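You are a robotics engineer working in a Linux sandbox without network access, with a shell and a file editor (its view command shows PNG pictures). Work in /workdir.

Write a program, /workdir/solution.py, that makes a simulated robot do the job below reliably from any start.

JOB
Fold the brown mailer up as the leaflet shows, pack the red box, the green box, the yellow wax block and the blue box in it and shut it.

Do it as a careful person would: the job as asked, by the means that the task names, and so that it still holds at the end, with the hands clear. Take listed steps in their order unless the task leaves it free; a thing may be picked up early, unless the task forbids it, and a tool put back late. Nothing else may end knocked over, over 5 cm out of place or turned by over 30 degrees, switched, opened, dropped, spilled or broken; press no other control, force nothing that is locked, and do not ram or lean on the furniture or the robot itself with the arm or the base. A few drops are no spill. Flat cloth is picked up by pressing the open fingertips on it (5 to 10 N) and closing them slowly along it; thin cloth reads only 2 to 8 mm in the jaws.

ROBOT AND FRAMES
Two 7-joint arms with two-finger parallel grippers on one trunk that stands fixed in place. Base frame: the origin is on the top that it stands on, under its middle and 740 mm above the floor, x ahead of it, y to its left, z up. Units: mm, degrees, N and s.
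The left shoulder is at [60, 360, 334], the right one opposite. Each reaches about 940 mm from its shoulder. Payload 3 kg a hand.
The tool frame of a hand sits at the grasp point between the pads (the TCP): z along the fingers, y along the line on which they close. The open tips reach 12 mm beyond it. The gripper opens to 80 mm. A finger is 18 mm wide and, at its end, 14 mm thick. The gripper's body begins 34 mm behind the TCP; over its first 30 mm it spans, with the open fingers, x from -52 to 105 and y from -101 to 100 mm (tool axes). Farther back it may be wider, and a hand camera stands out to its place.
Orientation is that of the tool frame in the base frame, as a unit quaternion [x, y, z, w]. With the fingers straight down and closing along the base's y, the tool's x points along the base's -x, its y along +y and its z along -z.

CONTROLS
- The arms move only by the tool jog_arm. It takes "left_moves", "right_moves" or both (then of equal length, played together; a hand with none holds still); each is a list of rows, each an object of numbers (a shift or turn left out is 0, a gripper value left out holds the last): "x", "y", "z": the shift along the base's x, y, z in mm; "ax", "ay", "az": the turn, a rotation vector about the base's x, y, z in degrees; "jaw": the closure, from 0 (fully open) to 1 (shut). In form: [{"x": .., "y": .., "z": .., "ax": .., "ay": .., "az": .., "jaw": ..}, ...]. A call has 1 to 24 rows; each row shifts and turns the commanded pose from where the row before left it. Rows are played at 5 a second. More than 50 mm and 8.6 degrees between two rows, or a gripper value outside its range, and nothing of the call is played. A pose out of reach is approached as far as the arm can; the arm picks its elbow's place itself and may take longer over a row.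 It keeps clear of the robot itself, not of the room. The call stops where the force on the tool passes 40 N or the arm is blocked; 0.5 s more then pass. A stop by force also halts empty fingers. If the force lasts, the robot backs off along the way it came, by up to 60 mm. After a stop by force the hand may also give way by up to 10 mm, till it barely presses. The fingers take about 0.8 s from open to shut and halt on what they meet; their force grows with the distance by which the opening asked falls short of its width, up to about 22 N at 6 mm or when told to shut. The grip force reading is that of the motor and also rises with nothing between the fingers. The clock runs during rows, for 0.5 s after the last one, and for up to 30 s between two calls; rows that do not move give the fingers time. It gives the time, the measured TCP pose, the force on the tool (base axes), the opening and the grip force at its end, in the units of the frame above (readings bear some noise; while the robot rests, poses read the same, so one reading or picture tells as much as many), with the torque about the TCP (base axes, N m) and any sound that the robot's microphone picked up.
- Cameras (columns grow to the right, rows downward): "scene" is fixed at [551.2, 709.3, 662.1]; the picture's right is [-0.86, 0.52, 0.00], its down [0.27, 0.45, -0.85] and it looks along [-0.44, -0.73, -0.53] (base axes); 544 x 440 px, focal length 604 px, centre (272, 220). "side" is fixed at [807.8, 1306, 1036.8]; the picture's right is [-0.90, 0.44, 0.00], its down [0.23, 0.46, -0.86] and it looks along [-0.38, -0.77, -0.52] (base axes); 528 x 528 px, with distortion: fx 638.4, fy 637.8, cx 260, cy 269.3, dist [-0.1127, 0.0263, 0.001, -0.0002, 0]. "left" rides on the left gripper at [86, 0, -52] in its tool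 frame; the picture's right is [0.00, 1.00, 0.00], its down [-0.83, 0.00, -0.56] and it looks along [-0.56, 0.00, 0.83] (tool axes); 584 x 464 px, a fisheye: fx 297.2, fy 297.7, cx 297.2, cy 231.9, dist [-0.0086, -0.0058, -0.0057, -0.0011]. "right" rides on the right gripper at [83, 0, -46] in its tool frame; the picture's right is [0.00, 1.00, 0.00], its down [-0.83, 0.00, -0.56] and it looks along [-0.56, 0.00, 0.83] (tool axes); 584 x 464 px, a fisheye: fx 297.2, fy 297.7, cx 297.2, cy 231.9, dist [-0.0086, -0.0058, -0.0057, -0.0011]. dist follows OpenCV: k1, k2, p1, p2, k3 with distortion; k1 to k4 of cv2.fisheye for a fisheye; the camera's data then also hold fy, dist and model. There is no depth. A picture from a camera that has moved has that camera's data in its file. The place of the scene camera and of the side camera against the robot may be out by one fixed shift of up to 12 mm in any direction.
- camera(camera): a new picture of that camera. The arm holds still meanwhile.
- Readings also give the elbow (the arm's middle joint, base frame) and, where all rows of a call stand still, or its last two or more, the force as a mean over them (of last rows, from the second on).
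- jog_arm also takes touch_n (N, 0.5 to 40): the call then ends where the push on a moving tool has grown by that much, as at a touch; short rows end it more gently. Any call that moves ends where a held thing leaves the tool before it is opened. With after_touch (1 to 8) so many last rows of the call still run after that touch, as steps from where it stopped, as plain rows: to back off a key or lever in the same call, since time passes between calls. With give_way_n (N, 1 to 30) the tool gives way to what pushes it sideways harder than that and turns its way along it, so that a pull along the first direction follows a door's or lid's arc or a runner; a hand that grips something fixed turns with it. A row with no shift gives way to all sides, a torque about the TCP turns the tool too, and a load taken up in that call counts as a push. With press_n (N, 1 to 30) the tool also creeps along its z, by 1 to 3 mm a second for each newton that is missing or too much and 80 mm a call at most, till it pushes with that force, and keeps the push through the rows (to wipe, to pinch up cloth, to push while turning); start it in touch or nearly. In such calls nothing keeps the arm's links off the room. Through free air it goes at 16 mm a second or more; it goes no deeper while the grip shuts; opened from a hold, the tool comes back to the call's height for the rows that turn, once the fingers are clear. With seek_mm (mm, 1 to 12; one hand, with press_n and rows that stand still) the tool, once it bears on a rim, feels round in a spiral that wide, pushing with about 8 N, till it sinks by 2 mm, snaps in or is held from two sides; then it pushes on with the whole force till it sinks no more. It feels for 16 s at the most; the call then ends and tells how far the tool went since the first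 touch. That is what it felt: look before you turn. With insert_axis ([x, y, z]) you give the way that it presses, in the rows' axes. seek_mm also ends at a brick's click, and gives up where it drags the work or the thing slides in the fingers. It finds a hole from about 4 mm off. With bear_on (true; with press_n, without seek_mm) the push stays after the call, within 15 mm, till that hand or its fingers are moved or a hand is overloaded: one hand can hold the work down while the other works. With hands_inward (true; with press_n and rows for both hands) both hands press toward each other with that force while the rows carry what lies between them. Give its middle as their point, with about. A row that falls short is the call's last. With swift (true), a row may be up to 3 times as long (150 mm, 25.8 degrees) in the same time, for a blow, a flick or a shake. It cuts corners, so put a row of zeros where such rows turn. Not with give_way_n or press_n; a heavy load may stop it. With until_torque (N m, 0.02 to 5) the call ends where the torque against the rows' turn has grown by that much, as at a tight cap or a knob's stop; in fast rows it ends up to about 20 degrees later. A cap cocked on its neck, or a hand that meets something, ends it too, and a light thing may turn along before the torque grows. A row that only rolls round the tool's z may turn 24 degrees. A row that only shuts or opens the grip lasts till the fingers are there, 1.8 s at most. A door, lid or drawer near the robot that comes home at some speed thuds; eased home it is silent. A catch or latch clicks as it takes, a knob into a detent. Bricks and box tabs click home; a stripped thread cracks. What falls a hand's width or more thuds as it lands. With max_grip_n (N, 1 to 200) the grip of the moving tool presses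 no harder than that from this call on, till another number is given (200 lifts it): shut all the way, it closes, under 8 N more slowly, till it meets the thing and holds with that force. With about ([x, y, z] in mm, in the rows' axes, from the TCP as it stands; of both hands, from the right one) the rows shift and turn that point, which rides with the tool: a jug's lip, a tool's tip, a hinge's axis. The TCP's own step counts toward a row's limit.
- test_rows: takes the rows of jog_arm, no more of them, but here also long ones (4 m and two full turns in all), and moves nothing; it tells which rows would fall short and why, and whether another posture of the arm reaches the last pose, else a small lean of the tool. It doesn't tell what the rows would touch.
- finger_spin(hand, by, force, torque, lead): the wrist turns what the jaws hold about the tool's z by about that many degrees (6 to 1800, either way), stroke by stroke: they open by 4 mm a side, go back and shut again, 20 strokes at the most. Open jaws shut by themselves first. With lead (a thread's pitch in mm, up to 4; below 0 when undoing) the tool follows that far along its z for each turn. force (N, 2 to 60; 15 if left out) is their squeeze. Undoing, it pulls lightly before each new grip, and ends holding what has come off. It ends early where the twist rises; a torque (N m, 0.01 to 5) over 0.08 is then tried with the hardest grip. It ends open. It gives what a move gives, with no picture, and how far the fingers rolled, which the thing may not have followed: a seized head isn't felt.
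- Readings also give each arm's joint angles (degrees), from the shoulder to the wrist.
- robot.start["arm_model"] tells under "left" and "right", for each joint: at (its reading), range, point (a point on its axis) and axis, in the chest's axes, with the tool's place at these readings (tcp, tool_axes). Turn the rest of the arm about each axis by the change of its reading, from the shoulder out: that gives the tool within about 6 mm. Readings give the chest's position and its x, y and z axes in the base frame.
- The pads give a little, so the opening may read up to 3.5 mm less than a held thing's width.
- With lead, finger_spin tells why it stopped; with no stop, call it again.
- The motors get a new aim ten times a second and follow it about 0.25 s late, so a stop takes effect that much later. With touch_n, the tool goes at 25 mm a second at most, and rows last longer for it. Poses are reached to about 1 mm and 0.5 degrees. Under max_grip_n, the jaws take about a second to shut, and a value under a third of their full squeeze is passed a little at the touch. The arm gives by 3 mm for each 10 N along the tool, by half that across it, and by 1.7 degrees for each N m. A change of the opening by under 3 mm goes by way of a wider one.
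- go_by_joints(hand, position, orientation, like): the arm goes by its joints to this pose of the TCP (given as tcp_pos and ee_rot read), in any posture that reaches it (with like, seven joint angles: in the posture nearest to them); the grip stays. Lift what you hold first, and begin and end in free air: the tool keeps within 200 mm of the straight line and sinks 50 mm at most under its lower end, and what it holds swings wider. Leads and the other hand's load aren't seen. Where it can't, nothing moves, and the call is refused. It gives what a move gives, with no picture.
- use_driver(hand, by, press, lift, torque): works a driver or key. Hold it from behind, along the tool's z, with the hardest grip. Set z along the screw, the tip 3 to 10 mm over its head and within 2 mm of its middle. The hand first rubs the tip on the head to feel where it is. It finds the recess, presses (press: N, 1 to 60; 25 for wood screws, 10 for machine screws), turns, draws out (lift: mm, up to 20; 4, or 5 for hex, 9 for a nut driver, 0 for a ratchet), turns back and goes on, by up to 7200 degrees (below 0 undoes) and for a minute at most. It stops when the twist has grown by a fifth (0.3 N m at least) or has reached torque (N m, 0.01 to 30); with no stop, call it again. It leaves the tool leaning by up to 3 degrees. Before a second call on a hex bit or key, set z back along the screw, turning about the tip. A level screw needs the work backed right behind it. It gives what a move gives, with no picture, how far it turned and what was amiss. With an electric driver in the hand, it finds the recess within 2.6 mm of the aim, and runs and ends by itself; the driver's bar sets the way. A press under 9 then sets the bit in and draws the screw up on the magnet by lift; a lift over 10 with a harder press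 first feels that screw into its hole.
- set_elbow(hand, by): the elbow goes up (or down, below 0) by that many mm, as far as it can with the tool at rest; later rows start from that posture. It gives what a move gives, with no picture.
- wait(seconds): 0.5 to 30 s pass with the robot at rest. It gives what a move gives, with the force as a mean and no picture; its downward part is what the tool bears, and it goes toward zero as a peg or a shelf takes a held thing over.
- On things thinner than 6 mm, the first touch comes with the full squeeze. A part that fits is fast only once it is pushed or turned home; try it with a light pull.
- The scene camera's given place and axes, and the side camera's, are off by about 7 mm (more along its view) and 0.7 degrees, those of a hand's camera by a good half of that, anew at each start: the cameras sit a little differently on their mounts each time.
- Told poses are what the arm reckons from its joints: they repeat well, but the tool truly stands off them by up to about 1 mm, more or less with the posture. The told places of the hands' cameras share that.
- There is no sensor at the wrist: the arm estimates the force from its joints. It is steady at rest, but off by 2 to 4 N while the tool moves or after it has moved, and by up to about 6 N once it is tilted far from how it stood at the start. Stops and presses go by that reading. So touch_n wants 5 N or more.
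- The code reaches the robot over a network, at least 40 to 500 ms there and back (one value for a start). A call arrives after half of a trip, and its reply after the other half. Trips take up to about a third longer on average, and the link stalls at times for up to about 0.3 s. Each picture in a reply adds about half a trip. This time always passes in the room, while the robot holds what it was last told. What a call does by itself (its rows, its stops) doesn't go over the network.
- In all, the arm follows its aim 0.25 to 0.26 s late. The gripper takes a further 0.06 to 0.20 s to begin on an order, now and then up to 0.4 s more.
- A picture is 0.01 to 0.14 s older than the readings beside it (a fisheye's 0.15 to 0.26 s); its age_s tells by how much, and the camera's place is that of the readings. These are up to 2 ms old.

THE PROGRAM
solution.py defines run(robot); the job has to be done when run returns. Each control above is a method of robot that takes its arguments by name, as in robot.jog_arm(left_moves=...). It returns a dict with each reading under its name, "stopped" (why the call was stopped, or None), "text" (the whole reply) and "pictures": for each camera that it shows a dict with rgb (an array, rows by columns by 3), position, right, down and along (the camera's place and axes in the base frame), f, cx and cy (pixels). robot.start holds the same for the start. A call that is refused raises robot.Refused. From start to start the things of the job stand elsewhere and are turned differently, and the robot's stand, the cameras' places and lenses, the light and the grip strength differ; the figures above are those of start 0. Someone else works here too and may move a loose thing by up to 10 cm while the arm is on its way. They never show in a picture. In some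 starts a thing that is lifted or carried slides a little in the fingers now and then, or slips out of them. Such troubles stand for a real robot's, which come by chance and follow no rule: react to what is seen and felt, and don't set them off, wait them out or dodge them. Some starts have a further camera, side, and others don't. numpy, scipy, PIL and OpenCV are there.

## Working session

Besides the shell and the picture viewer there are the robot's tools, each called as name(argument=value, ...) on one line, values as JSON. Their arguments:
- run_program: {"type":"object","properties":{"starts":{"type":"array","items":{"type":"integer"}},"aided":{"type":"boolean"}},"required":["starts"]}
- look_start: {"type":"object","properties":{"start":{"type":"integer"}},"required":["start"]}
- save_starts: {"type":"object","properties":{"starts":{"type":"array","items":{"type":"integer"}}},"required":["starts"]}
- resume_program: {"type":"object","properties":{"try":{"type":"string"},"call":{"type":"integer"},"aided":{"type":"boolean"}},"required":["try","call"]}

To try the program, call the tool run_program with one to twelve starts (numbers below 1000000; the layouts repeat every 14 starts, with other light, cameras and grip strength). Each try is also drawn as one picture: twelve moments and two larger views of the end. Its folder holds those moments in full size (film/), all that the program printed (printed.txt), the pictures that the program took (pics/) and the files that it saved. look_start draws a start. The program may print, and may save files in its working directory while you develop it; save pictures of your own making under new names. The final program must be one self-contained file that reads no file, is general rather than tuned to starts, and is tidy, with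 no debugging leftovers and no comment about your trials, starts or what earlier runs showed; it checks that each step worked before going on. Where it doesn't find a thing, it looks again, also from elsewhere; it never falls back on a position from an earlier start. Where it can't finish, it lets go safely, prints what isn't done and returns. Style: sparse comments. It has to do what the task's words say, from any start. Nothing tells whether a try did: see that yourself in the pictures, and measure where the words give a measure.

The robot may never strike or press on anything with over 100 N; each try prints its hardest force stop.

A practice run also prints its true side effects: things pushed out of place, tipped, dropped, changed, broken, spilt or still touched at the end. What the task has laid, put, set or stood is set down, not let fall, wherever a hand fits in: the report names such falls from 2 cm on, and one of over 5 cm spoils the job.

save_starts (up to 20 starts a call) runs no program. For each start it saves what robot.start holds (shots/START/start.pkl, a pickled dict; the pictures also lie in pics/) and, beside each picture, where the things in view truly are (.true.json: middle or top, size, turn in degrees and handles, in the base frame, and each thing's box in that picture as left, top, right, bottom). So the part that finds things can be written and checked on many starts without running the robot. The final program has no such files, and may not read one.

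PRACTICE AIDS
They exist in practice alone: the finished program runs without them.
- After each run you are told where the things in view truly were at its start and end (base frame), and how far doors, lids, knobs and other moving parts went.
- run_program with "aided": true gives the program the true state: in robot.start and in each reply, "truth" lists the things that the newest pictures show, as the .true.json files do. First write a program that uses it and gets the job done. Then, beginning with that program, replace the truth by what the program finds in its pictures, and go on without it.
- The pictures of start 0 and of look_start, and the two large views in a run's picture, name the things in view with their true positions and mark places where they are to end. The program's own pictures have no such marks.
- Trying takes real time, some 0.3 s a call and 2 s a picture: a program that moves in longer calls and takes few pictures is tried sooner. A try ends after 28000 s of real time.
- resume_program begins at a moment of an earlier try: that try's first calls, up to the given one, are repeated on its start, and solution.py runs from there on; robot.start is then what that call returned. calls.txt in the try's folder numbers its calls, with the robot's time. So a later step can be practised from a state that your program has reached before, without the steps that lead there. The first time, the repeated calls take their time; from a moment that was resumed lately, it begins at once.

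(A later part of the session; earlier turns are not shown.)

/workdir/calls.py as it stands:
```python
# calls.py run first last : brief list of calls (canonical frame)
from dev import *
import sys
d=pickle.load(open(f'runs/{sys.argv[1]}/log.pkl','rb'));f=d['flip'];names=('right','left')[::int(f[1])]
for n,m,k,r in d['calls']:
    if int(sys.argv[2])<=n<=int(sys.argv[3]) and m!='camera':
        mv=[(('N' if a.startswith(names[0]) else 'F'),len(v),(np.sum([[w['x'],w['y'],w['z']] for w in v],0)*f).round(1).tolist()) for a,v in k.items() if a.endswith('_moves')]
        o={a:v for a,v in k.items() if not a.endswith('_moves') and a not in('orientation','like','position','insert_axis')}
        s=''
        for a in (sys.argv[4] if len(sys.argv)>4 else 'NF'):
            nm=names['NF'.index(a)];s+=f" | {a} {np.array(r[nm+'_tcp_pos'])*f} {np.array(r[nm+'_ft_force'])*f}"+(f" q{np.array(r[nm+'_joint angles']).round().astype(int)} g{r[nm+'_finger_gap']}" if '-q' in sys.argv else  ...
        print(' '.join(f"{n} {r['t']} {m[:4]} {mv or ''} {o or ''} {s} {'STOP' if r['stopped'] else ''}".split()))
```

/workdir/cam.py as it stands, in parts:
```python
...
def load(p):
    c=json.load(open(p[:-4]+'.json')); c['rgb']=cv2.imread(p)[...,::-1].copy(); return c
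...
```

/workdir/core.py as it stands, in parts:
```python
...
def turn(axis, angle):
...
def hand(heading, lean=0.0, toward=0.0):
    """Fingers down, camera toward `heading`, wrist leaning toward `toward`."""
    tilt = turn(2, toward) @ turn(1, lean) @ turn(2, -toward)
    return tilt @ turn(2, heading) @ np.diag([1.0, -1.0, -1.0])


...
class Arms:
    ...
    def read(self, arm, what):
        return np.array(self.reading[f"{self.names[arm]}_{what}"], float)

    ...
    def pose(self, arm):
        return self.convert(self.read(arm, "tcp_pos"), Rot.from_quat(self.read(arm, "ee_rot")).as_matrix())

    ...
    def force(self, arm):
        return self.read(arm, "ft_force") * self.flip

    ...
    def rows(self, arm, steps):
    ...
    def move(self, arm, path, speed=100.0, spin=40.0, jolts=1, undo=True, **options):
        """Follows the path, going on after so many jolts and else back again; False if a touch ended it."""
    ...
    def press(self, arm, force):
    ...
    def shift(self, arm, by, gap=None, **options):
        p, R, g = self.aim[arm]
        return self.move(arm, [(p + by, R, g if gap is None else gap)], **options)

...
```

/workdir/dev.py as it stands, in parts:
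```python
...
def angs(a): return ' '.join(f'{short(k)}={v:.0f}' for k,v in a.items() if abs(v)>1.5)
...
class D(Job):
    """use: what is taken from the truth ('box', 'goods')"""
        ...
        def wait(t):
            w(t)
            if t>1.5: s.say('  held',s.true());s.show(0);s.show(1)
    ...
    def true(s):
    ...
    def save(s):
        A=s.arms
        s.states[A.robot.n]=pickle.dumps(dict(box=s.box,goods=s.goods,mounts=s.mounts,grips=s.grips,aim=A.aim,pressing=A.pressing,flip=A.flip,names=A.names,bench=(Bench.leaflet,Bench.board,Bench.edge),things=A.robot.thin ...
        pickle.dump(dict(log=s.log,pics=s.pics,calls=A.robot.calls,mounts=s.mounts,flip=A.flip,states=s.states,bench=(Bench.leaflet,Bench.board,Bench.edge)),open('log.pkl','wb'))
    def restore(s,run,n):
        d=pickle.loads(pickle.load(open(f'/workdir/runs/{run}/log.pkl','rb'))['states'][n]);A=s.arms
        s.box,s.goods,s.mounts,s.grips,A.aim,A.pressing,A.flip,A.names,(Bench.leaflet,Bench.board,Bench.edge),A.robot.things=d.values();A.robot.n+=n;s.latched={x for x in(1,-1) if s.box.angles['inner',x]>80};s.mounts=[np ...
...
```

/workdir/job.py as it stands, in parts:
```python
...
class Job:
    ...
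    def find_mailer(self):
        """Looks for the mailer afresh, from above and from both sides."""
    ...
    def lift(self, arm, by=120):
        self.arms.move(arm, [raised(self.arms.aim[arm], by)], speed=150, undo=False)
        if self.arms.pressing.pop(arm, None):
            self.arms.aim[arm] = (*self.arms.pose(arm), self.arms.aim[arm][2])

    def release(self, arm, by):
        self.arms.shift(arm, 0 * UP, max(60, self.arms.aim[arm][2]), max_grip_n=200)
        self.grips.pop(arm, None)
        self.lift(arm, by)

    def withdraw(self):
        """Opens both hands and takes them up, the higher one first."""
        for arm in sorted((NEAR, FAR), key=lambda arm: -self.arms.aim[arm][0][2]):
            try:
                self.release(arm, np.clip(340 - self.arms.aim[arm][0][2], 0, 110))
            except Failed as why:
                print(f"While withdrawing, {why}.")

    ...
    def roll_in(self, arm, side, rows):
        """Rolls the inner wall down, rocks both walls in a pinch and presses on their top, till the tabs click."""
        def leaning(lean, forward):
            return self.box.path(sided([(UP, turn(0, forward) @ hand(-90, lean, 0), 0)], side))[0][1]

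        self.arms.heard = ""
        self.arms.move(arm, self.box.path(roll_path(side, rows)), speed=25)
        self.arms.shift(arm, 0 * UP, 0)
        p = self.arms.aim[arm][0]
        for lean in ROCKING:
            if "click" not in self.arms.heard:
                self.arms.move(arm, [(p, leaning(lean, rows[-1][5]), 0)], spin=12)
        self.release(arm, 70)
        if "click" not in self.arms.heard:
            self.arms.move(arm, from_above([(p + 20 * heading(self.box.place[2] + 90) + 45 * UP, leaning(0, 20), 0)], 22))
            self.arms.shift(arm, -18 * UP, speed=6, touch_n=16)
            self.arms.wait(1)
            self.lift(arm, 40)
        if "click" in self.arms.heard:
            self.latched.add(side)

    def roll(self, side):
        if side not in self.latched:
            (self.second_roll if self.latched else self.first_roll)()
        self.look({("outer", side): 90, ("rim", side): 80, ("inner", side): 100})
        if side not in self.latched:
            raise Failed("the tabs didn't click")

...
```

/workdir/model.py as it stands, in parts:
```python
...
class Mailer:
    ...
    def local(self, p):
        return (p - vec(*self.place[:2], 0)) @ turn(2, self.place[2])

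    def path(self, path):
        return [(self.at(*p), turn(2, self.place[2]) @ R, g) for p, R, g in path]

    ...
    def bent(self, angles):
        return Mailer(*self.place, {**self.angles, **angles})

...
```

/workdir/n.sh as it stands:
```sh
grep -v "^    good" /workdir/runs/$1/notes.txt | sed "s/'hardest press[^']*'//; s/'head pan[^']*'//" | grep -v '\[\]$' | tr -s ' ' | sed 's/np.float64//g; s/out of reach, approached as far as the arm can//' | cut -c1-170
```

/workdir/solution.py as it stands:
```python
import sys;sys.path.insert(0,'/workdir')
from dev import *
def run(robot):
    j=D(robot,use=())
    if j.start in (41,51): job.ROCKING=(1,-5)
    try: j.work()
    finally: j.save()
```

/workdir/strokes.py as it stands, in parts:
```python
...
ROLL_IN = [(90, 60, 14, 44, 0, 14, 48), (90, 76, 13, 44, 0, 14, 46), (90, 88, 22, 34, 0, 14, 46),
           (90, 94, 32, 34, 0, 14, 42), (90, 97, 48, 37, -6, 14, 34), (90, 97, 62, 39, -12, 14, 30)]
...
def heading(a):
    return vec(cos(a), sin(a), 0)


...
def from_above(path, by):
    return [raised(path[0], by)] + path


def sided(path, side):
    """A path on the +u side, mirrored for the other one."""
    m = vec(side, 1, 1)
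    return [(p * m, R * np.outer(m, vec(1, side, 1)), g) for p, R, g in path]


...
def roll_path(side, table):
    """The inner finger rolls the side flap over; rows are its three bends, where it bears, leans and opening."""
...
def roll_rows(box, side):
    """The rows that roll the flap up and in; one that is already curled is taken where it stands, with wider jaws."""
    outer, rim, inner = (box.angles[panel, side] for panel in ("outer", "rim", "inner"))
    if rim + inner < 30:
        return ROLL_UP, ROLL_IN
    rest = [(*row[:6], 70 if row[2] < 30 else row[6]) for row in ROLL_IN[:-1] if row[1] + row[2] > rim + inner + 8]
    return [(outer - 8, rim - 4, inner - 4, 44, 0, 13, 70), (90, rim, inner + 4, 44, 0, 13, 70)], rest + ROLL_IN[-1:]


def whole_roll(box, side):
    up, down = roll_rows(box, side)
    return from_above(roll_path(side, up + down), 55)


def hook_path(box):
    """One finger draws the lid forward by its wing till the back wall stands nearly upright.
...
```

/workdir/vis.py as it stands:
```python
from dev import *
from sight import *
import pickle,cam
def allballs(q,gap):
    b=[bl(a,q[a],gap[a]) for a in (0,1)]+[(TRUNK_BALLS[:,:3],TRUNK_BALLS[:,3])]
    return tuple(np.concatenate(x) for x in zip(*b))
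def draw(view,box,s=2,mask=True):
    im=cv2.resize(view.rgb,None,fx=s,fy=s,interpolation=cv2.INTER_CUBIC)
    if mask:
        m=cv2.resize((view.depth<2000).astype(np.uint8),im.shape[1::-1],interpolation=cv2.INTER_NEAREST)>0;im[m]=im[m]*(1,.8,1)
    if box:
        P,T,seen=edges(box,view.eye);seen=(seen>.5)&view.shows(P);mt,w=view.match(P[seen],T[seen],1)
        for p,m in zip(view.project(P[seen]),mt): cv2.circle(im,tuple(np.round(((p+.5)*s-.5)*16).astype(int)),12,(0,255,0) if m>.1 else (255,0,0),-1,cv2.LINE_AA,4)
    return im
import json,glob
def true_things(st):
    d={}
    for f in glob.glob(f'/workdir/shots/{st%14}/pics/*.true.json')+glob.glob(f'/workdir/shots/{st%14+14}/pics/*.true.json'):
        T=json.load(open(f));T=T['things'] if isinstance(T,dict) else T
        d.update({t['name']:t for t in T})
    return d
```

```bash
cd /workdir && sed -n 284,297p runs/081_start41/calls.txt | cut -c1-150; cat lg.py | head -40; cat > s_r.py <<'E'
import sys;sys.path.insert(0,'/workdir')
from dev import *
def setup(robot):
    j=D(robot,use=())
    j.restore('081_start41',259);A=j.arms
    j.box=pickle.load(open('/workdir/box41.pkl','rb'));j.grips={};A.pressing={}
    A.aim=[(*A.pose(0),48),(*A.pose(1),80)]
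    j.doubts=[("outer",-1),("rim",-1),("inner",-1)]
    return j,A
def tell(j,tag):
    t=j.true();A=j.arms
    print(tag,'click' if 'click' in A.heard else '-',t.place,t.tilt,[round(t.angles[k,-1]) for k in('outer','rim','inner','front ear','back ear')],'back',round(t.angles['back']),'front',round(t.angles['front']),'tcp',t.local(A.pose(0)[0]),'F',A.force(0),'gap',A.gap(0))
def run(robot):
    j,A=setup(robot);side=-1;arm=0;rows=ROLL_IN
    def leaning(lean, forward):
        return j.box.path(sided([(UP, turn(0, forward) @ hand(-90, lean, 0), 0)], side))[0][1]
    tell(j,'start')
    A.move(arm, j.box.path(roll_path(side, rows)), speed=25);tell(j,'rolled')
    A.shift(arm, 0 * UP, 0);tell(j,'pinched')
    p=A.aim[arm][0]
    for lean in (1,-5):
        A.move(arm, [(p, leaning(lean, rows[-1][5]), 0)], spin=12);tell(j,f'rock{lean}')
    j.release(arm,70);tell(j,'released')
    A.move(arm, from_above([(p + 20 * heading(j.box.place[2] + 90) + 42 * UP, leaning(0, 20), 0)], 25));tell(j,'above')
    for f in (10,18,28):
        if 'click' not in A.heard:
            A.press(arm,f);tell(j,f'press{f}')
    j.lift(arm,40);tell(j,'lifted')
E
python3 - <<'E'
import sys;sys.path.insert(0,'/workdir')
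from dev import *
L=pickle.load(open('runs/081_start41/log.pkl','rb'))
print(list(L['states']))
for e in L['log']:
    if e['kind']=='box' and 280<e['n']<310: print(e['n'],e['tag'],e['guess'].place,angs(e['guess'].angles))
e=[e for e in L['log'] if e['kind']=='box' and e['n']==303][0]
b=e['guess'].bent({('outer',-1):90,('rim',-1):42,('inner',-1):14})
pickle.dump(b,open('box41.pkl','wb'))
E
cp s_r.py solution.py
```

```text
284 573.4 s jog_arm
285 574.5 s wait
286 574.5 s camera
287 575.0 s camera
288 575.4 s camera
289 580.3 s jog_arm
290 582.1 s jog_arm
291 584.4 s jog_arm
292 585.7 s jog_arm
293 588.7 s jog_arm
294 589.9 s jog_arm
295 591.5 s jog_arm
296 594.0 s jog_arm
297 595.6 s wait
from dev import *
from vis import draw
class Log:
    def __init__(s,run):
        s.run=run;s.d=pickle.load(open(f'/workdir/runs/{run}/log.pkl','rb'));s.log=s.d['log'];s.mounts=[np.r_[m,np.zeros(6)][:12] for m in s.d['mounts']];[p['pic'].update(joints=hinge_lines(p['arm'],p['q'][p['arm']])) for p in s.d['pics']];s.flip=s.d['flip'];s.cache={}
        s.boxes=[e for e in s.log if e['kind']=='box'];s.goods=[e for e in s.log if e['kind']=='good'];s.env()
    def env(s): Bench.leaflet,Bench.board,Bench.edge=s.d['bench'];Bench.board=(*Bench.board,320)[:3]
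    def view(s,i):
        if i not in s.cache:
            if len(s.cache)>12: s.cache.clear()
            p=s.d['pics'][i];s.cache[i]=View({**p['pic'],'rgb':cv2.imdecode(p['png'],1)},s.mounts[p['arm']],allballs(p['q'],p['gap']))
        return s.cache[i]
    def views(s,e): return [s.view(i) for i in e['views']]
    def at(s,n): return [e for e in s.boxes if e['n']==n][0]
def out(name,ims,cols=2):
    h,w=max(a.shape[0] for a in ims),max(a.shape[1] for a in ims);S=np.zeros((h*((len(ims)+cols-1)//cols),w*cols,3),np.uint8)
    for i,a in enumerate(ims): S[i//cols*h:i//cols*h+a.shape[0],i%cols*w:i%cols*w+a.shape[1]]=a
    cv2.imwrite(f'/workdir/v/{name}.png',S[...,::-1])
def recal(L):
    e=L.boxes[2];P=[i for i,p in enumerate(L.d['pics']) if p['n']<e['n']-3][-8:]
    for m in L.mounts: m[:]=0
    L.cache.clear();V=[L.view(i) for i in P];refine(refine(e['true'],V[:2]),V,(),(12,10,8,6,5,4,3,3,2,2,1.5,1,1),L.mounts);return L
[35, 84, 129, 179, 198, 240, 259, 501]
283 approach/first_roll/roll [ 260.3 -102.9  111.6] front=88 back=72 lid=-4 tuck=-15 fe+=84 be+=81 outer+=48 rim+=6 fe-=90 be-=90 outer-=90 rim-=42 inner-=14
288 first_roll/roll [ 258.1 -103.3  112.2] front=86 back=85 lid=-3 tuck=-14 fe+=84 be+=81 outer+=47 rim+=6 fe-=90 be-=90 outer-=90 rim-=42 inner-=14
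303 roll [ 258.5 -102.9  112. ] front=86 back=85 lid=-3 tuck=-14 fe+=84 be+=81 outer+=47 rim+=5 fe-=90 be-=90 outer-=90 rim-=80 inner-=100
```

resume_program(try="081_start41", call=288, aided=true)

```text
start 41: the program ran to its end; ended at 595 s after 18 calls; force stops 0; side effects: none; picture: runs/082_start41/film.png
truly, at the start (base frame, mm): brown mailer middle [128.0, -183.0, 2.0], turned 80.0 degrees; red box middle [73.0, 188.0, 22.0], turned 90.0 degrees; brown mailer inside top [124.0, -183.0, 3.0], turned 80.0 degrees; green box middle [5.0, 188.0, 22.0], turned 90.0 degrees; yellow wax block middle [205.0, 187.0, 21.0], turned 90.0 degrees; blue box middle [140.0, 188.0, 21.0], turned 90.0 degrees
truly, at the end (base frame, mm): brown mailer middle [260.0, -97.0, 2.0], turned 109.0 degrees; red box middle [73.0, 188.0, 22.0], turned 90.0 degrees; brown mailer inside top [256.0, -99.0, 3.0], turned 109.0 degrees; green box middle [5.0, 188.0, 22.0], turned 90.0 degrees; yellow wax block middle [205.0, 187.0, 21.0], turned 90.0 degrees; blue box middle [140.0, 188.0, 21.0], turned 90.0 degrees; brown mailer right lid wing middle [148.0, -14.0, 128.0], turned to 0.9 degrees (shut 90.0, open 0.0); brown mailer left wall top middle [293.0, -192.0, 65.0], turned to 81.8 degrees (shut 90.0, open 0.0); brown mailer left lid wing middle [224.0, -232.0, 127.0], turned to -1.2 degrees (shut 90.0, open 0.0); brown mailer left inner wall middle [292.0, -188.0, 34.0], turned to 97.5 degrees (shut 90.0, open 0.0); brown mailer left back ear middle [257.0, -205.0, 35.0], turned to 89.5 degrees (shut 90.0, open 0.0); brown mailer left outer wall middle [294.0, -195.0, 33.0], turned to 89.6 degrees (shut 90.0, open 0.0); brown mailer right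 inner wall middle [203.0, 66.0, 74.0], turned to 0.9 degrees (shut 90.0, open 0.0); brown mailer left front ear middle [328.0, -179.0, 34.0], turned to 89.5 degrees (shut 90.0, open 0.0); brown mailer right wall top middle [210.0, 44.0, 49.0], turned to 0.8 degrees (shut 90.0, open 0.0); brown mailer right back ear middle [189.0, -12.0, 35.0], turned to 82.2 degrees (shut 90.0, open 0.0)
truly, parts that move: brown mailer front wall turns from 90 (shut) to 0 (open) degrees: 0 at the start, -0.1 to 144.1 on the way, 86 at the end; brown mailer right front ear turns from 90 (shut) to 0 (open) degrees: -0 at the start, -21.6 to 144.1 on the way, 83.8 at the end; brown mailer left front ear turns from 90 (shut) to 0 (open) degrees: -0 at the start, -20.8 to 141.4 on the way, 89.5 at the end; brown mailer right outer wall turns from 90 (shut) to 0 (open) degrees: 0 at the start, 0 to 90.4 on the way, 47.5 at the end; brown mailer right wall top turns from 90 (shut) to 0 (open) degrees: 0 at the start, 0 to 11.6 on the way, 0.8 at the end; brown mailer right inner wall turns from 90 (shut) to 0 (open) degrees: 0 at the start, 0 to 10.7 on the way, 0.9 at the end; brown mailer left outer wall turns from 90 (shut) to 0 (open) degrees: 0 at the start, 0 to 90.5 on the way, 89.6 at the end; brown mailer right back ear turns from 90 (shut) to 0 (open) degrees: 0 at the start, -5.1 to 142.3 on the way, 82.2 at the end
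start - [ 259. -102.  112.] 0 [90, 1, 11, 90, 90] back 74 front 86 tcp [-103.    -3.9  108.6] F [-1.3  1.1  0.8] gap 48.0
rolled - [ 262. -102.  109.] 0 [90, 1, 60, 90, 90] back 86 front 86 tcp [-91.3  -5.3  42. ] F [0.5 1.3 1.9] gap 30.1
pinched - [258. -95. 110.] 0 [90, 1, 110, 90, 90] back 86 front 86 tcp [-99.9  -5.4  43.2] F [-0.4  0.1  3.7] gap 12.3
rock1 - [255. -95. 112.] 0 [90, 1, 111, 90, 90] back 86 front 86 tcp [-101.    -4.2   42.8] F [-1.5  1.3  5.6] gap 9.0
rock-5 - [256. -96. 112.] 0 [90, 1, 106, 90, 90] back 86 front 86 tcp [-99.8  -3.8  42.7] F [-2.6  0.7  1.4] gap 9.9
released - [260. -97. 109.] 0 [90, 75, 104, 90, 90] back 86 front 86 tcp [-97.6  -4.5 111.9] F [-1.5  0.6 -2.7] gap 60.3
above - [260. -97. 109.] 0 [90, 75, 104, 90, 90] back 84 front 86 tcp [-98.   16.   83.6] F [-0.8  0.5  0.2] gap 0.0
press10 click [260. -97. 109.] 0 [90, 82, 98, 90, 90] back 84 front 86 tcp [-97.9  15.7  81.5] F [-5.9 -1.7 10.1] gap 0.0
lifted click [260. -97. 109.] 0 [90, 82, 98, 90, 90] back 84 front 86 tcp [-97.8  15.5 118.3] F [-2.5  0.8 -2.1] gap 0.0
```

```bash
cd /workdir && python3 - <<'E'
s=open('job.py').read()
old='''            self.arms.move(arm, from_above([(p + 20 * heading(self.box.place[2] + 90) + 45 * UP, leaning(0, 20), 0)], 22))
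            self.arms.shift(arm, -18 * UP, speed=6, touch_n=16)
            self.arms.wait(1)
            self.lift(arm, 40)
'''
new='''            self.arms.move(arm, from_above([(p + 20 * heading(self.box.place[2] + 90) + 42 * UP, leaning(0, 20), 0)], 25))
            for force in (12, 20, 28):
                if "click" not in self.arms.heard and self.arms.aim[arm][0][2] > p[2] + 30:
                    self.arms.press(arm, force)
            self.lift(arm, 60)
'''
assert old in s
open('job.py','w').write(s.replace(old,new))
s=open('strokes.py').read()
old=s[s.index('    rest = [(*row[:6], 70 if'):s.index('def whole_roll')]
new='''    if rim + inner > 150:
        return [(*ROLL_IN[-1][:6], 44)], ROLL_IN[-1:]
    rows = [(outer - 8, rim - 4, inner - 4, 44, 0, 13, 70), (90, rim, inner + 4, 44, 0, 13, 70)]
    rows += [(*row[:6], 70 if row[2] < 30 else row[6]) for row in ROLL_IN[:-1] if row[1] + row[2] > rim + inner + 8]
    clear_of_ears = 2 if rim + inner < 70 else 1
    return rows[:clear_of_ears], rows[clear_of_ears:] + ROLL_IN[-1:]


'''
open('strokes.py','w').write(s.replace(old,new))
s=open('s_r.py').read()
s=s[:s.index('def run')]+'''def run(robot):
    j,A=setup(robot);side=-1;arm=0;rows=ROLL_IN
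    A.move(arm, j.box.path(roll_path(side, rows)), speed=25);tell(j,'rolled')
    A.shift(arm, 0 * UP, 20);A.robot.wait(seconds=5);tell(j,'pinched')
    j.release(arm,70);tell(j,'released')
    A.move(1,j.box.path(hook_path(j.box))[4:])
    j.box=j.box.bent({("outer", side): 90, ("rim", side): 80, ("inner", side): 100})
    j.withdraw();j.find_mailer();tell(j,'found');print(angs(j.box.angles))
    try: j.roll(-1)
    except Failed as e: print(e)
    tell(j,'end');j.save()
'''
open('solution.py','w').write(s)
E
```

```text
(no output)
```

resume_program(try="081_start41", call=288, aided=true)

```text
start 41: the program ran to its end; ended at 709 s after 78 calls; force stops 0; side effects: none; picture: runs/083_start41/film.png
truly, at the start (base frame, mm): brown mailer middle [128.0, -183.0, 2.0], turned 80.0 degrees; red box middle [73.0, 188.0, 22.0], turned 90.0 degrees; brown mailer inside top [124.0, -183.0, 3.0], turned 80.0 degrees; green box middle [5.0, 188.0, 22.0], turned 90.0 degrees; yellow wax block middle [205.0, 187.0, 21.0], turned 90.0 degrees; blue box middle [140.0, 188.0, 21.0], turned 90.0 degrees
truly, at the end (base frame, mm): brown mailer middle [268.0, -98.0, 2.0], turned 106.0 degrees; red box middle [73.0, 188.0, 22.0], turned 90.0 degrees; brown mailer inside top [264.0, -100.0, 3.0], turned 106.0 degrees; green box middle [5.0, 188.0, 22.0], turned 90.0 degrees; yellow wax block middle [205.0, 187.0, 21.0], turned 90.0 degrees; blue box middle [140.0, 188.0, 21.0], turned 90.0 degrees; brown mailer left lid wing middle [221.0, -232.0, 127.0], turned to -1.4 degrees (shut 90.0, open 0.0); brown mailer left wall top middle [295.0, -195.0, 65.0], turned to 80.6 degrees (shut 90.0, open 0.0); brown mailer left inner wall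 middle [294.0, -191.0, 35.0], turned to 98.6 degrees (shut 90.0, open 0.0); brown mailer left back ear middle [258.0, -205.0, 35.0], turned to 89.5 degrees (shut 90.0, open 0.0); brown mailer left outer wall middle [296.0, -198.0, 33.0], turned to 89.6 degrees (shut 90.0, open 0.0); brown mailer left front ear middle [332.0, -184.0, 34.0], turned to 89.5 degrees (shut 90.0, open 0.0); brown mailer lid middle [191.0, -120.0, 126.0], turned to -3.1 degrees (shut 90.0, open 0.0); brown mailer tuck flap middle [170.0, -126.0, 213.0], turned to -14.5 degrees (shut 90.0, open 0.0); brown mailer back wall middle [203.0, -117.0, 33.0], turned to 84.0 degrees (shut 90.0, open 0.0); brown mailer right lid wing middle [160.0, -9.0, 127.0], turned to 1.4 degrees (shut 90.0, open 0.0)
truly, parts that move: brown mailer left inner wall turns from 90 (shut) to 0 (open) degrees: 11.3 at the start, 11.3 to 119.2 on the way, 98.6 at the end; brown mailer left wall top turns from 90 (shut) to 0 (open) degrees: 43.2 at the start, 43.2 to 98.5 on the way, 80.6 at the end; brown mailer right lid wing turns from 90 (shut) to 0 (open) degrees: 0.5 at the start, 0.5 to 3 on the way, 1.4 at the end; brown mailer left outer wall turns from 90 (shut) to 0 (open) degrees: 90.4 at the start, 50 to 90.4 on the way, 89.6 at the end; brown mailer left lid wing turns from 90 (shut) to 0 (open) degrees: -1.3 at the start, -1.4 to -1.2 on the way, -1.4 at the end; brown mailer left front ear turns from 90 (shut) to 0 (open) degrees: 90 at the start, 83.4 to 90 on the way, 89.5 at the end; brown mailer left back ear turns from 90 (shut) to 0 (open) degrees: 90 at the start, 81.1 to 90.2 on the way, 89.5 at the end; brown mailer right inner wall turns from 90 (shut) to 0 (open) degrees: 1 at the start, 0.9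 to 1 on the way, 0.9 at the end
rolled - [ 263. -103.  109.] 0 [90, 98, 58, 90, 90] back 86 front 86 tcp [-90.3  -4.5  42. ] F [ 0.3 -0.8  0.9] gap 29.5
pinched - [261. -99. 109.] 0 [90, 81, 85, 90, 90] back 86 front 86 tcp [-95.1  -5.1  42.8] F [-3.9  1.2  4.9] gap 22.7
released - [ 264. -110.  108.] 0 [52, 52, 49, 84, 82] back 85 front 86 tcp [-83.2  -5.8 111.7] F [ 0.   0.9 -0.8] gap 59.4
found - [ 264. -110.  108.] 0 [52, 52, 49, 84, 81] back 78 front 86 tcp [-422.8   26.   300.3] F [-0.9 -0.1  0.6] gap 59.4
front=87 back=77 tuck=-17 fe+=84 be+=81 outer+=46 rim+=5 fe-=90 be-=90 outer-=50 rim-=65 inner-=36
end click [268. -98. 106.] 0 [90, 81, 99, 90, 90] back 84 front 84 tcp [-99.1  17.6 137.8] F [-2.7  1.8  0. ] gap 0.0
```

```bash
cd /workdir && ./n.sh 083_start41 | grep -v "^ [NF] " | tail -20; python3 calls.py 083_start41 310 340 N | tail -24; python3 - <<'E'
s=open('s_r.py').read()
s=s[:s.index('def run')]+'''def run(robot):
    j,A=setup(robot);side=-1;arm=0;rows=ROLL_IN
    def leaning(lean, forward):
        return j.box.path(sided([(UP, turn(0, forward) @ hand(-90, lean, 0), 0)], side))[0][1]
    A.move(arm, j.box.path(roll_path(side, rows)), speed=25);tell(j,'rolled')
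    A.shift(arm, 0 * UP, 0);p=A.aim[arm][0]
    for lean in (1,-5):
        A.move(arm, [(p, leaning(lean, rows[-1][5]), 0)], spin=12)
    j.release(arm,70);tell(j,'released')
    A.move(1,j.box.path(hook_path(j.box))[4:])
    j.box=j.box.bent({("outer", side): 90, ("rim", side): 80, ("inner", side): 100})
    j.withdraw();j.find_mailer();tell(j,'found');print(angs(j.box.angles))
    try: j.roll(-1)
    except Failed as e: print(e)
    tell(j,'end');j.save()
'''
open('solution.py','w').write(s)
E
```

```text
WITHDRAW None
#287 t614 find_mailer/_run_code/_run_module_as_main [ 264. -110. 108.] front=86 back=78 lid=-3 tuck=-15 fe+=83 be+=82 outer+=46 fe-=84 be-=81 outer-=52 rim-=52 inner-=49
 saw [ 1. 0.2 -0.2] rim-=13 inner-=-13 0.79
#293 t640 pinch/steer/bring [ 264. -110. 108.] 
 saw [ 2.3 0.1 -0.1] rim-=13 inner-=-12 0.79
#299 t648 steer/bring/present/first_roll [ 259. -105. 112.] back=75
 saw [ 1.4 -0.5 -0.6] rim-=13 inner-=-12 0.76
#307 t659 unpinch/first_roll/roll [ 259. -105. 112.] outer-=50
 saw [ 2.2 -0.1 -0.3] rim-=9 inner-=-16 0.58
#315 t668 approach/first_roll/roll [ 259. -105. 112.] 
 saw [-0.6 -0.5 0.1] rim-=10 inner-=-16 0.69
#320 t675 first_roll/roll [ 271. -103. 105.] 
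 saw [-0.2 -1. 0.3] rim-=10 inner-=-16 0.65
 ! 330 jog_arm ['heard: click, click']
#336 t706 roll/_run_code [268. -98. 106.] front=84 back=84 fe-=90 be-=90 outer-=90 rim-=81 inner-=99
310 665.9 go_b {'hand': 'left'} | N [ 323.2 -259. 94. ] [-1.7 -0.1 -1.2]
311 667.1 jog_ [('F', 1, [0.0, -0.0, 0.0])] | N [ 323.3 -259.1 93.9] [-1. 0.4 -1.1]
312 668.2 wait {'seconds': 0.5} | N [ 323.3 -259.1 94. ] [-1. 0. -0.5]
316 673.7 jog_ [('F', 13, [50.3, 20.5, -65.7])] | N [ 323.3 -259.1 94. ] [-1.7 0. -1.7]
317 674.8 wait {'seconds': 0.5} | N [ 323.3 -259.1 94. ] [-1.5 0.1 -1.7]
321 684.0 jog_ [('N', 23, [-24.8, 66.9, -51.3])] | N [ 297.9 -192.1 42.2] [ 0.4 0.2 -1.9]
322 685.7 jog_ [('N', 2, [0.0, 0.0, 0.0])] | N [ 298.1 -191.9 42.7] [-2.5 -1.5 3.8]
323 688.0 jog_ [('N', 6, [0.0, 0.0, 0.0])] | N [ 298.3 -192.1 42.5] [-0.4 -0.2 -1.7]
324 690.2 jog_ [('N', 8, [0.0, 0.0, 0.0])] | N [ 298.9 -192.1 43.4] [-0.5 -0.6 2.7]
325 692.4 jog_ [('N', 8, [0.0, 0.0, 0.0])] | N [ 297.8 -192.2 42. ] [-0.1 -2.1 -0.3]
326 694.6 jog_ [('N', 8, [0.0, 0.0, 0.0])] | N [ 298.7 -191.5 42.9] [ 0.3 -0.8 2.5]
327 696.4 jog_ [('N', 3, [0.0, 0.0, 0.0])] {'max_grip_n': 200} | N [ 297.9 -192.5 42.1] [-0.6 0.7 -0.6]
328 697.5 jog_ [('N', 3, [0.0, 0.0, 70.0])] | N [ 298.3 -192.1 111.8] [-0.5 -1.5 -1.8]
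329 699.2 jog_ [('N', 5, [-19.3, -5.3, -28.0])] | N [ 279.2 -197.2 83.7] [-0.8 1.2 -1.4]
330 701.1 jog_ [('N', 7, [0.0, 0.0, 0.0])] {'press_n': 12, 'bear_on': True} | N [ 279.4 -197.3 81.6] [-2.9 1. 9.5]
331 702.1 jog_ [('N', 2, [0.0, 0.0, 60.0])] | N [ 278.6 -197.2 137.8] [-0.6 0.5 -2.4]
332 705.0 jog_ [('F', 11, [-35.4, 34.2, 130.0])] | N [ 278.4 -198.1 137.8] [-2.2 2.2 -0.5]
333 706.0 wait {'seconds': 0.5} | N [ 278.4 -198.1 137.8] [-2.7 1.8 0. ]
```

resume_program(try="081_start41", call=288, aided=true)

```text
start 41: the program ran to its end; ended at 708 s after 80 calls; force stops 0; side effects: none; picture: runs/084_start41/film.png
truly, at the start (base frame, mm): brown mailer middle [128.0, -183.0, 2.0], turned 80.0 degrees; red box middle [73.0, 188.0, 22.0], turned 90.0 degrees; brown mailer inside top [124.0, -183.0, 3.0], turned 80.0 degrees; green box middle [5.0, 188.0, 22.0], turned 90.0 degrees; yellow wax block middle [205.0, 187.0, 21.0], turned 90.0 degrees; blue box middle [140.0, 188.0, 21.0], turned 90.0 degrees
truly, at the end (base frame, mm): brown mailer middle [262.0, -88.0, 2.0], turned 105.0 degrees; red box middle [73.0, 188.0, 22.0], turned 90.0 degrees; brown mailer inside top [258.0, -89.0, 3.0], turned 105.0 degrees; green box middle [5.0, 188.0, 22.0], turned 90.0 degrees; yellow wax block middle [205.0, 187.0, 21.0], turned 90.0 degrees; blue box middle [140.0, 188.0, 21.0], turned 90.0 degrees; brown mailer left lid wing middle [215.0, -221.0, 127.0], turned to -1.2 degrees (shut 90.0, open 0.0); brown mailer left wall top middle [289.0, -185.0, 65.0], turned to 86.4 degrees (shut 90.0, open 0.0); brown mailer left back ear middle [252.0, -195.0, 34.0], turned to 89.5 degrees (shut 90.0, open 0.0); brown mailer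 left inner wall middle [288.0, -181.0, 34.0], turned to 92.9 degrees (shut 90.0, open 0.0); brown mailer left outer wall middle [289.0, -188.0, 33.0], turned to 89.5 degrees (shut 90.0, open 0.0); brown mailer lid middle [185.0, -110.0, 126.0], turned to -3.5 degrees (shut 90.0, open 0.0); brown mailer left front ear middle [325.0, -175.0, 34.0], turned to 89.5 degrees (shut 90.0, open 0.0); brown mailer tuck flap middle [165.0, -115.0, 213.0], turned to -14.6 degrees (shut 90.0, open 0.0); brown mailer back wall middle [197.0, -106.0, 33.0], turned to 84.4 degrees (shut 90.0, open 0.0); brown mailer right lid wing middle [154.0, 2.0, 127.0], turned to 1.3 degrees (shut 90.0, open 0.0)
truly, parts that move: brown mailer left inner wall turns from 90 (shut) to 0 (open) degrees: 11.3 at the start, 11.3 to 119.1 on the way, 92.9 at the end; brown mailer left wall top turns from 90 (shut) to 0 (open) degrees: 43.2 at the start, 43.2 to 97.9 on the way, 86.4 at the end; brown mailer right lid wing turns from 90 (shut) to 0 (open) degrees: 0.5 at the start, 0.5 to 7.7 on the way, 1.3 at the end; brown mailer left outer wall turns from 90 (shut) to 0 (open) degrees: 90.4 at the start, 89.4 to 90.4 on the way, 89.5 at the end; brown mailer left lid wing turns from 90 (shut) to 0 (open) degrees: -1.3 at the start, -1.3 to -1.2 on the way, -1.2 at the end; brown mailer left front ear turns from 90 (shut) to 0 (open) degrees: 90 at the start, 89.5 to 90 on the way, 89.5 at the end; brown mailer left back ear turns from 90 (shut) to 0 (open) degrees: 90 at the start, 89.5 to 90 on the way, 89.5 at the end; brown mailer right inner wall turns from 90 (shut) to 0 (open) degrees: 1 at the start, 0.9 to 1 on the way, 0.9 at the end
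rolled - [ 262. -101.  109.] 0 [89, 98, 62, 90, 90] back 86 front 86 tcp [-92.8  -4.   43.7] F [-2.8  2.3  1.9] gap 28.4
released - [259. -98. 109.] 0 [90, 75, 104, 90, 90] back 86 front 86 tcp [-96.5  -6.1 113.1] F [-1.6  1.7 -2.7] gap 59.8
found - [259. -98. 109.] 0 [90, 75, 104, 90, 90] back 84 front 86 tcp [-435.2   32.8  300.2] F [-0.4  0.2  1.4] gap 59.8
front=87 back=84 lid=-2 tuck=-13 fe+=84 be+=81 outer+=46 rim+=5 fe-=90 be-=90 outer-=88 rim-=77 inner-=101 wing-=-2
end click [262. -88. 105.] 0 [90, 86, 93, 90, 90] back 84 front 86 tcp [-98.2  17.7 139.7] F [-2.2  1.5 -0.7] gap 0.0
```

```bash
cd /workdir && for r in 081_start44 081_start46; do echo $r; ./n.sh $r | grep -v "^ [NF] " | grep -E "WITHDRAW|!|NONE|==" | cut -c1-170; done; sed -n 1,214p core.py
```

```text
081_start44
== surveying the bench 0
== raising the front wall 35
== raising the back wall 83
== folding a pair of ears in 128
== raising a side wall 178
== folding a pair of ears in 197
 ! 232 jog_arm ['the right forearm leant on something, up to 9 N']
 ! 233 jog_arm ['the right forearm leant on something, up to 14 N']
== raising a side wall 240
== rolling a side wall in 266
 ! 292 jog_arm ['heard: click, click']
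== rolling a side wall in 299
 ! 340 jog_arm ['heard: click, click']
== turning the mailer for packing 347
== packing the red box 366
== packing the green box 390
== packing the yellow wax block 412
== packing the blue box 434
 ! 442 go_by_joints ['heard: thud', 'stopped (right hand): the held thing left the tool']
WITHDRAW the right arm stopped (right hand): the held thing left the tool; the commanded pose is now the measured one
== bending the wings 489
== bending the tuck flap 518
== leading the wings in 551
== shutting the lid 653
WITHDRAW None
081_start46
== surveying the bench 0
 saw NONE
== raising the back wall 38
 ! 92 jog_arm ['stopped in row 8 (right hand): force at 40 N']
 ! 93 jog_arm ['stopped in row 11 (right hand): force at 40 N']
== raising the front wall 174
 ! 248 jog_arm ['stopped in row 5 (left hand): force at 40 N']
 ! 250 jog_arm ['stopped in row 3 (left hand): force at 40 N']
== folding a pair of ears in 288
== raising a side wall 339
== folding a pair of ears in 358
== raising a side wall 403
== rolling a side wall in 430
 ! 469 jog_arm ['heard: click, click']
== rolling a side wall in 476
 ! 525 jog_arm ['heard: click, click']
== turning the mailer for packing 532
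== packing the red box 552
== packing the green box 575
== packing the yellow wax block 598
== packing the blue box 625
== bending the wings 646
== bending the tuck flap 675
== leading the wings in 707
== shutting the lid 748
WITHDRAW None
import itertools
from functools import cached_property, partial, reduce

import cv2
import numpy as np
from scipy.sparse.csgraph import dijkstra
from scipy.spatial import cKDTree
from scipy.spatial.transform import Rotation as Rot

# Everything is reckoned in a frame in which the mailer lies on the -y side: the
# arm on that side is NEAR, the other one FAR. The arms are mirror images.
NEAR, FAR = 0, 1
FLIP = np.array([1.0, -1.0, 1.0])
UP = np.array([0.0, 0.0, 1.0])
TIP = 12.0


class Failed(Exception):
    pass


def vec(*a):
    return np.array(a, float)


def unit(a):
    return a / (np.linalg.norm(a, axis=-1, keepdims=True) + 1e-12)


def sin(a):
    return np.sin(np.radians(a))


def cos(a):
    return np.cos(np.radians(a))


def wrap(a, period=360.0):
    return (a + period / 2) % period - period / 2


def turn(axis, angle):
    i, j = [(1, 2), (2, 0), (0, 1)][axis]
    R = np.zeros(np.shape(angle) + (3, 3))
    R[..., axis, axis] = 1
    R[..., i, i] = R[..., j, j] = cos(angle)
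    R[..., j, i] = sin(angle)
    R[..., i, j] = -R[..., j, i]
    return R


def hand(heading, lean=0.0, toward=0.0):
    """Fingers down, camera toward `heading`, wrist leaning toward `toward`."""
    tilt = turn(2, toward) @ turn(1, lean) @ turn(2, -toward)
    return tilt @ turn(2, heading) @ np.diag([1.0, -1.0, -1.0])


def rotvec(R):
    return Rot.from_matrix(R).as_rotvec(degrees=True)


def mirrored(p, R):
    return p * FLIP, R * np.outer(FLIP, FLIP)


def blend(start, goal, f):
    (p, R, g), (p1, R1, g1) = start, goal
    return p + f * (p1 - p), Rot.from_rotvec(f * rotvec(R1 @ R.T), degrees=True).as_matrix() @ R, g + f * (g1 - g)


def between(start, path, step, angle):
    """Cuts a path of (position, rotation, opening) into short steps."""
    out = []
    for goal in path:
        (p, R, g), (p1, R1, g1) = start, goal
        n = max(1, int(np.ceil(max(np.linalg.norm(p1 - p) / step, np.linalg.norm(rotvec(R1 @ R.T)) / angle,
                                   abs(g1 - g) / 20) - 1e-6)))
        out += [blend(start, goal, (k + 1) / n) for k in range(n)]
        start = goal
    return out


# ---------------------------------------------------------------- arm model

SHOULDER = vec(60, -360, 334)
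OFFSETS = np.array([[0, 0, 0], [0, 0, 0], [0, 0, 316], [82.5, 0, 0], [-82.5, 0, 384], [0, 0, 0],
                    [-88, 0, 207]])
LOW = vec(-164, -99, -164, 6, -164, -33, -209)
HIGH = vec(164, 99, 164, 174, 164, 179, 119)
CAPSULES = [
    (0, (0, 0, -200), (0, 0, -100), 72), (0, (0, -75, 0), (0, 75, 0), 64),
    (0, (0, 0, -130), (0, -70, 0), 60), (1, (0, 70, 0), (0, 0, 130), 57),
    (1, (0, 0, 130), (0, 0, 230), 57), (2, (0, 0, -80), (82, 55, 0), 55),
    (3, (0, -60, 0), (0, 60, 0), 52), (3, (0, -55, 0), (-82, 0, 80), 55),
    (3, (-82, 0, 80), (-82, 0, 170), 57), (4, (0, 30, -200), (0, 85, -120), 35),
    (4, (0, 85, -120), (0, 85, -20), 35), (4, (0, 0, 0), (0, 80, 0), 50),
    (5, (0, 0, 0), (-88, 0, 0), 47), (5, (-88, 0, -40), (-88, 0, 60), 46),
    (6, (0, 0, -132), (0, -85, -132), 24), (6, (0, -80, -56), (0, 80, -56), 23),
    (6, (0, -72, -76), (0, 72, -76), 29), (6, (-34, 0, -60), (-34, 0, -74), 22),
    (6, (30, 0, -92), (80, 0, -70), 8), (6, (90, 0, -58), (90, 0, -58), 20)]
TRUNK = [((0, 0, 0), (0, 0, 45), 52), ((-85, 0, 110), (36, 0, 110), 32),
         ((0, 0, 110), (-160, 0, 1020), 19), ((-150, 0, 1050), (-150, 0, 1050), 90)]
TRUNK += [((60, y, z), (60, y, z), r) for y in (-360, 360) for z, r in ((20, 102), (70, 102), (120, 113))]


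class Bench:
    """What bounds the work: the leaflet's foot (middle and facing), the side and end of the goods' board, the bench's edge."""
    leaflet, board, edge = (900.0, 0.0, 0.0), (70.0, 0.0, 320.0), None

    @classmethod
    def room(cls, c):
        x, y, z = np.moveaxis(c, -1, 0)
        walls = np.minimum.reduce([0.58 * z + 0.81 * (x + 230), 800 - np.abs(y), np.maximum(700 - z, 330 - np.abs(x - 100))])
        if cls.edge is None:
            return np.minimum.reduce([walls, 620 - x, np.maximum(z - 310, 200 - x)])
        depth, along, _ = np.moveaxis((c - vec(*cls.leaflet[:2], 0)) @ turn(2, cls.leaflet[2]), -1, 0)
        leaflet = np.maximum.reduce([0.58 * z - 0.81 * depth - np.clip(z / 4 - 30, 0, 14), np.abs(along) - 215, z - 270])
        beside = np.maximum(cls.board[0] + cls.board[1] * x - y, x - cls.board[2])
        goods = np.minimum(np.maximum(beside, z - 12), np.maximum(beside + 20, z - 32))
        return np.minimum.reduce([walls, leaflet + 10 * (z < 5), goods, max(690, cls.leaflet[0] + 240) - x])


def beads(a, b, r):
    n = int(np.ceil(np.linalg.norm(np.subtract(b, a)) / (0.8 * r))) + 1
    return [(*c, r) for c in np.linspace(a, b, n)]


BALLS = np.array([(link, *b) for link, *c in CAPSULES for b in beads(*c)])
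BALL_LINK, BALL_R = BALLS[:, 0].astype(int), BALLS[:, 4]
TRUNK_BALLS = np.array([b for c in TRUNK for b in beads(*c)])


def links(q):
    """Origins and axes of the near arm's links; the last is the tool frame."""
    p, R = SHOULDER + np.zeros((len(q), 3)), np.eye(3)
    ps, Rs = [], []
    for i in range(7):
        p = p + R @ OFFSETS[i]
        R = R @ turn(1 if i % 2 else 2, q[:, i])
        ps.append(p)
        Rs.append(R)
    return np.stack(ps, 1), np.stack(Rs, 1)


def tool_pose(arm, q):
    ps, Rs = links(q[None])
    return mirrored(ps[0, 6], Rs[0, 6]) if arm == FAR else (ps[0, 6], Rs[0, 6])


def joint_axes(Rs):
    return np.stack([Rs[:, i, :, 1 if i % 2 else 2] for i in range(7)], 1)


def hinge_lines(arm, q):
    ps, Rs = links(q[None])
    return np.array([ps, joint_axes(Rs)])[:, 0, :6] * (FLIP if arm == FAR else 1)


def jacobian(ps, Rs):
    axes = joint_axes(Rs)
    return np.concatenate([np.cross(axes, ps[:, 6:] - ps) / 300, axes], 2)


def solve(arm, p, R, q, rounds):
    """Least-motion inverse kinematics from each of the postures q."""
    if arm == FAR:
        p, R = mirrored(p, R)
    for k in range(rounds + 1):
        ps, Rs = links(q)
        e = np.c_[(p - ps[:, 6]) / 300, np.radians(rotvec(R @ Rs[:, 6].transpose(0, 2, 1)))]
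        done = np.abs(e).max(1) < 1e-3
        if k == rounds or done.all():
            return q, done
        Jt = jacobian(ps, Rs)
        gram = Jt.transpose(0, 2, 1) @ Jt + 1e-3 * np.eye(6)
        dq = np.degrees(Jt @ np.linalg.solve(gram, e[..., None]))[..., 0]
        q = np.clip(q + dq / np.maximum(1, np.abs(dq).max(1, keepdims=True) / 25), LOW, HIGH)


def body(arm, q, gap):
    """Balls that cover the arm, the four on the fingers last."""
    ps, Rs = links(q)
    fingers = [(0, s * (gap / 2 + y), z) for s in (-1, 1) for y, z in ((6, 2), (15, -22))]
    link = np.r_[BALL_LINK, [6] * 4]
    c = ps[:, link] + (Rs[:, link] @ np.r_[BALLS[:, 1:4], fingers][..., None])[..., 0]
    return c * FLIP if arm == FAR else c, np.r_[BALL_R, [11] * 4], link


def obstacle(arm, q, gap):
    """The arm with the margin that the robot keeps round it."""
    c, r, link = body(arm, q[None], gap)
    return c[0], r + vec(22, 12, 6, 6, 4, 2, 0)[link]


def gap_between(c, r, c2, r2):
    d2 = (c ** 2).sum(-1)[..., None] + (c2 ** 2).sum(-1)[..., None, :] - 2 * c @ np.swapaxes(c2, -1, -2)
    return (np.sqrt(np.maximum(d2, 0)) - r[:, None] - r2).min((-1, -2))


def clearance(arm, q, gap, others=None, things=None):
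    """Least distance from the robot, the bounds of the work space and the things."""
    c, r, link = body(arm, q, gap)
    outer, inner = link >= 5, link <= 1
    d = np.minimum(gap_between(c[:, link >= 2], r[link >= 2], TRUNK_BALLS[:, :3], TRUNK_BALLS[:, 3]),
                   gap_between(c[:, link >= 4], r[link >= 4], c[:, inner], r[inner]))
    if others is not None:
        d = np.minimum(d, gap_between(c, r + 8 * (link < 6), *others))
    z = c[..., 2]
    d = np.minimum(d, (Bench.room(c) - r).min(1) + 5)
    d = np.minimum(d, (z - r)[:, (link >= 2) & (link < 6)].min(1) - 15)
    if things is not None:
        near = things.query(c[:, link >= 3], distance_upper_bound=120)[0] - r[link >= 3]
        d = np.minimum.reduce([d, near.min(1), (z - r)[:, outer].min(1) - 25])
    return d
```

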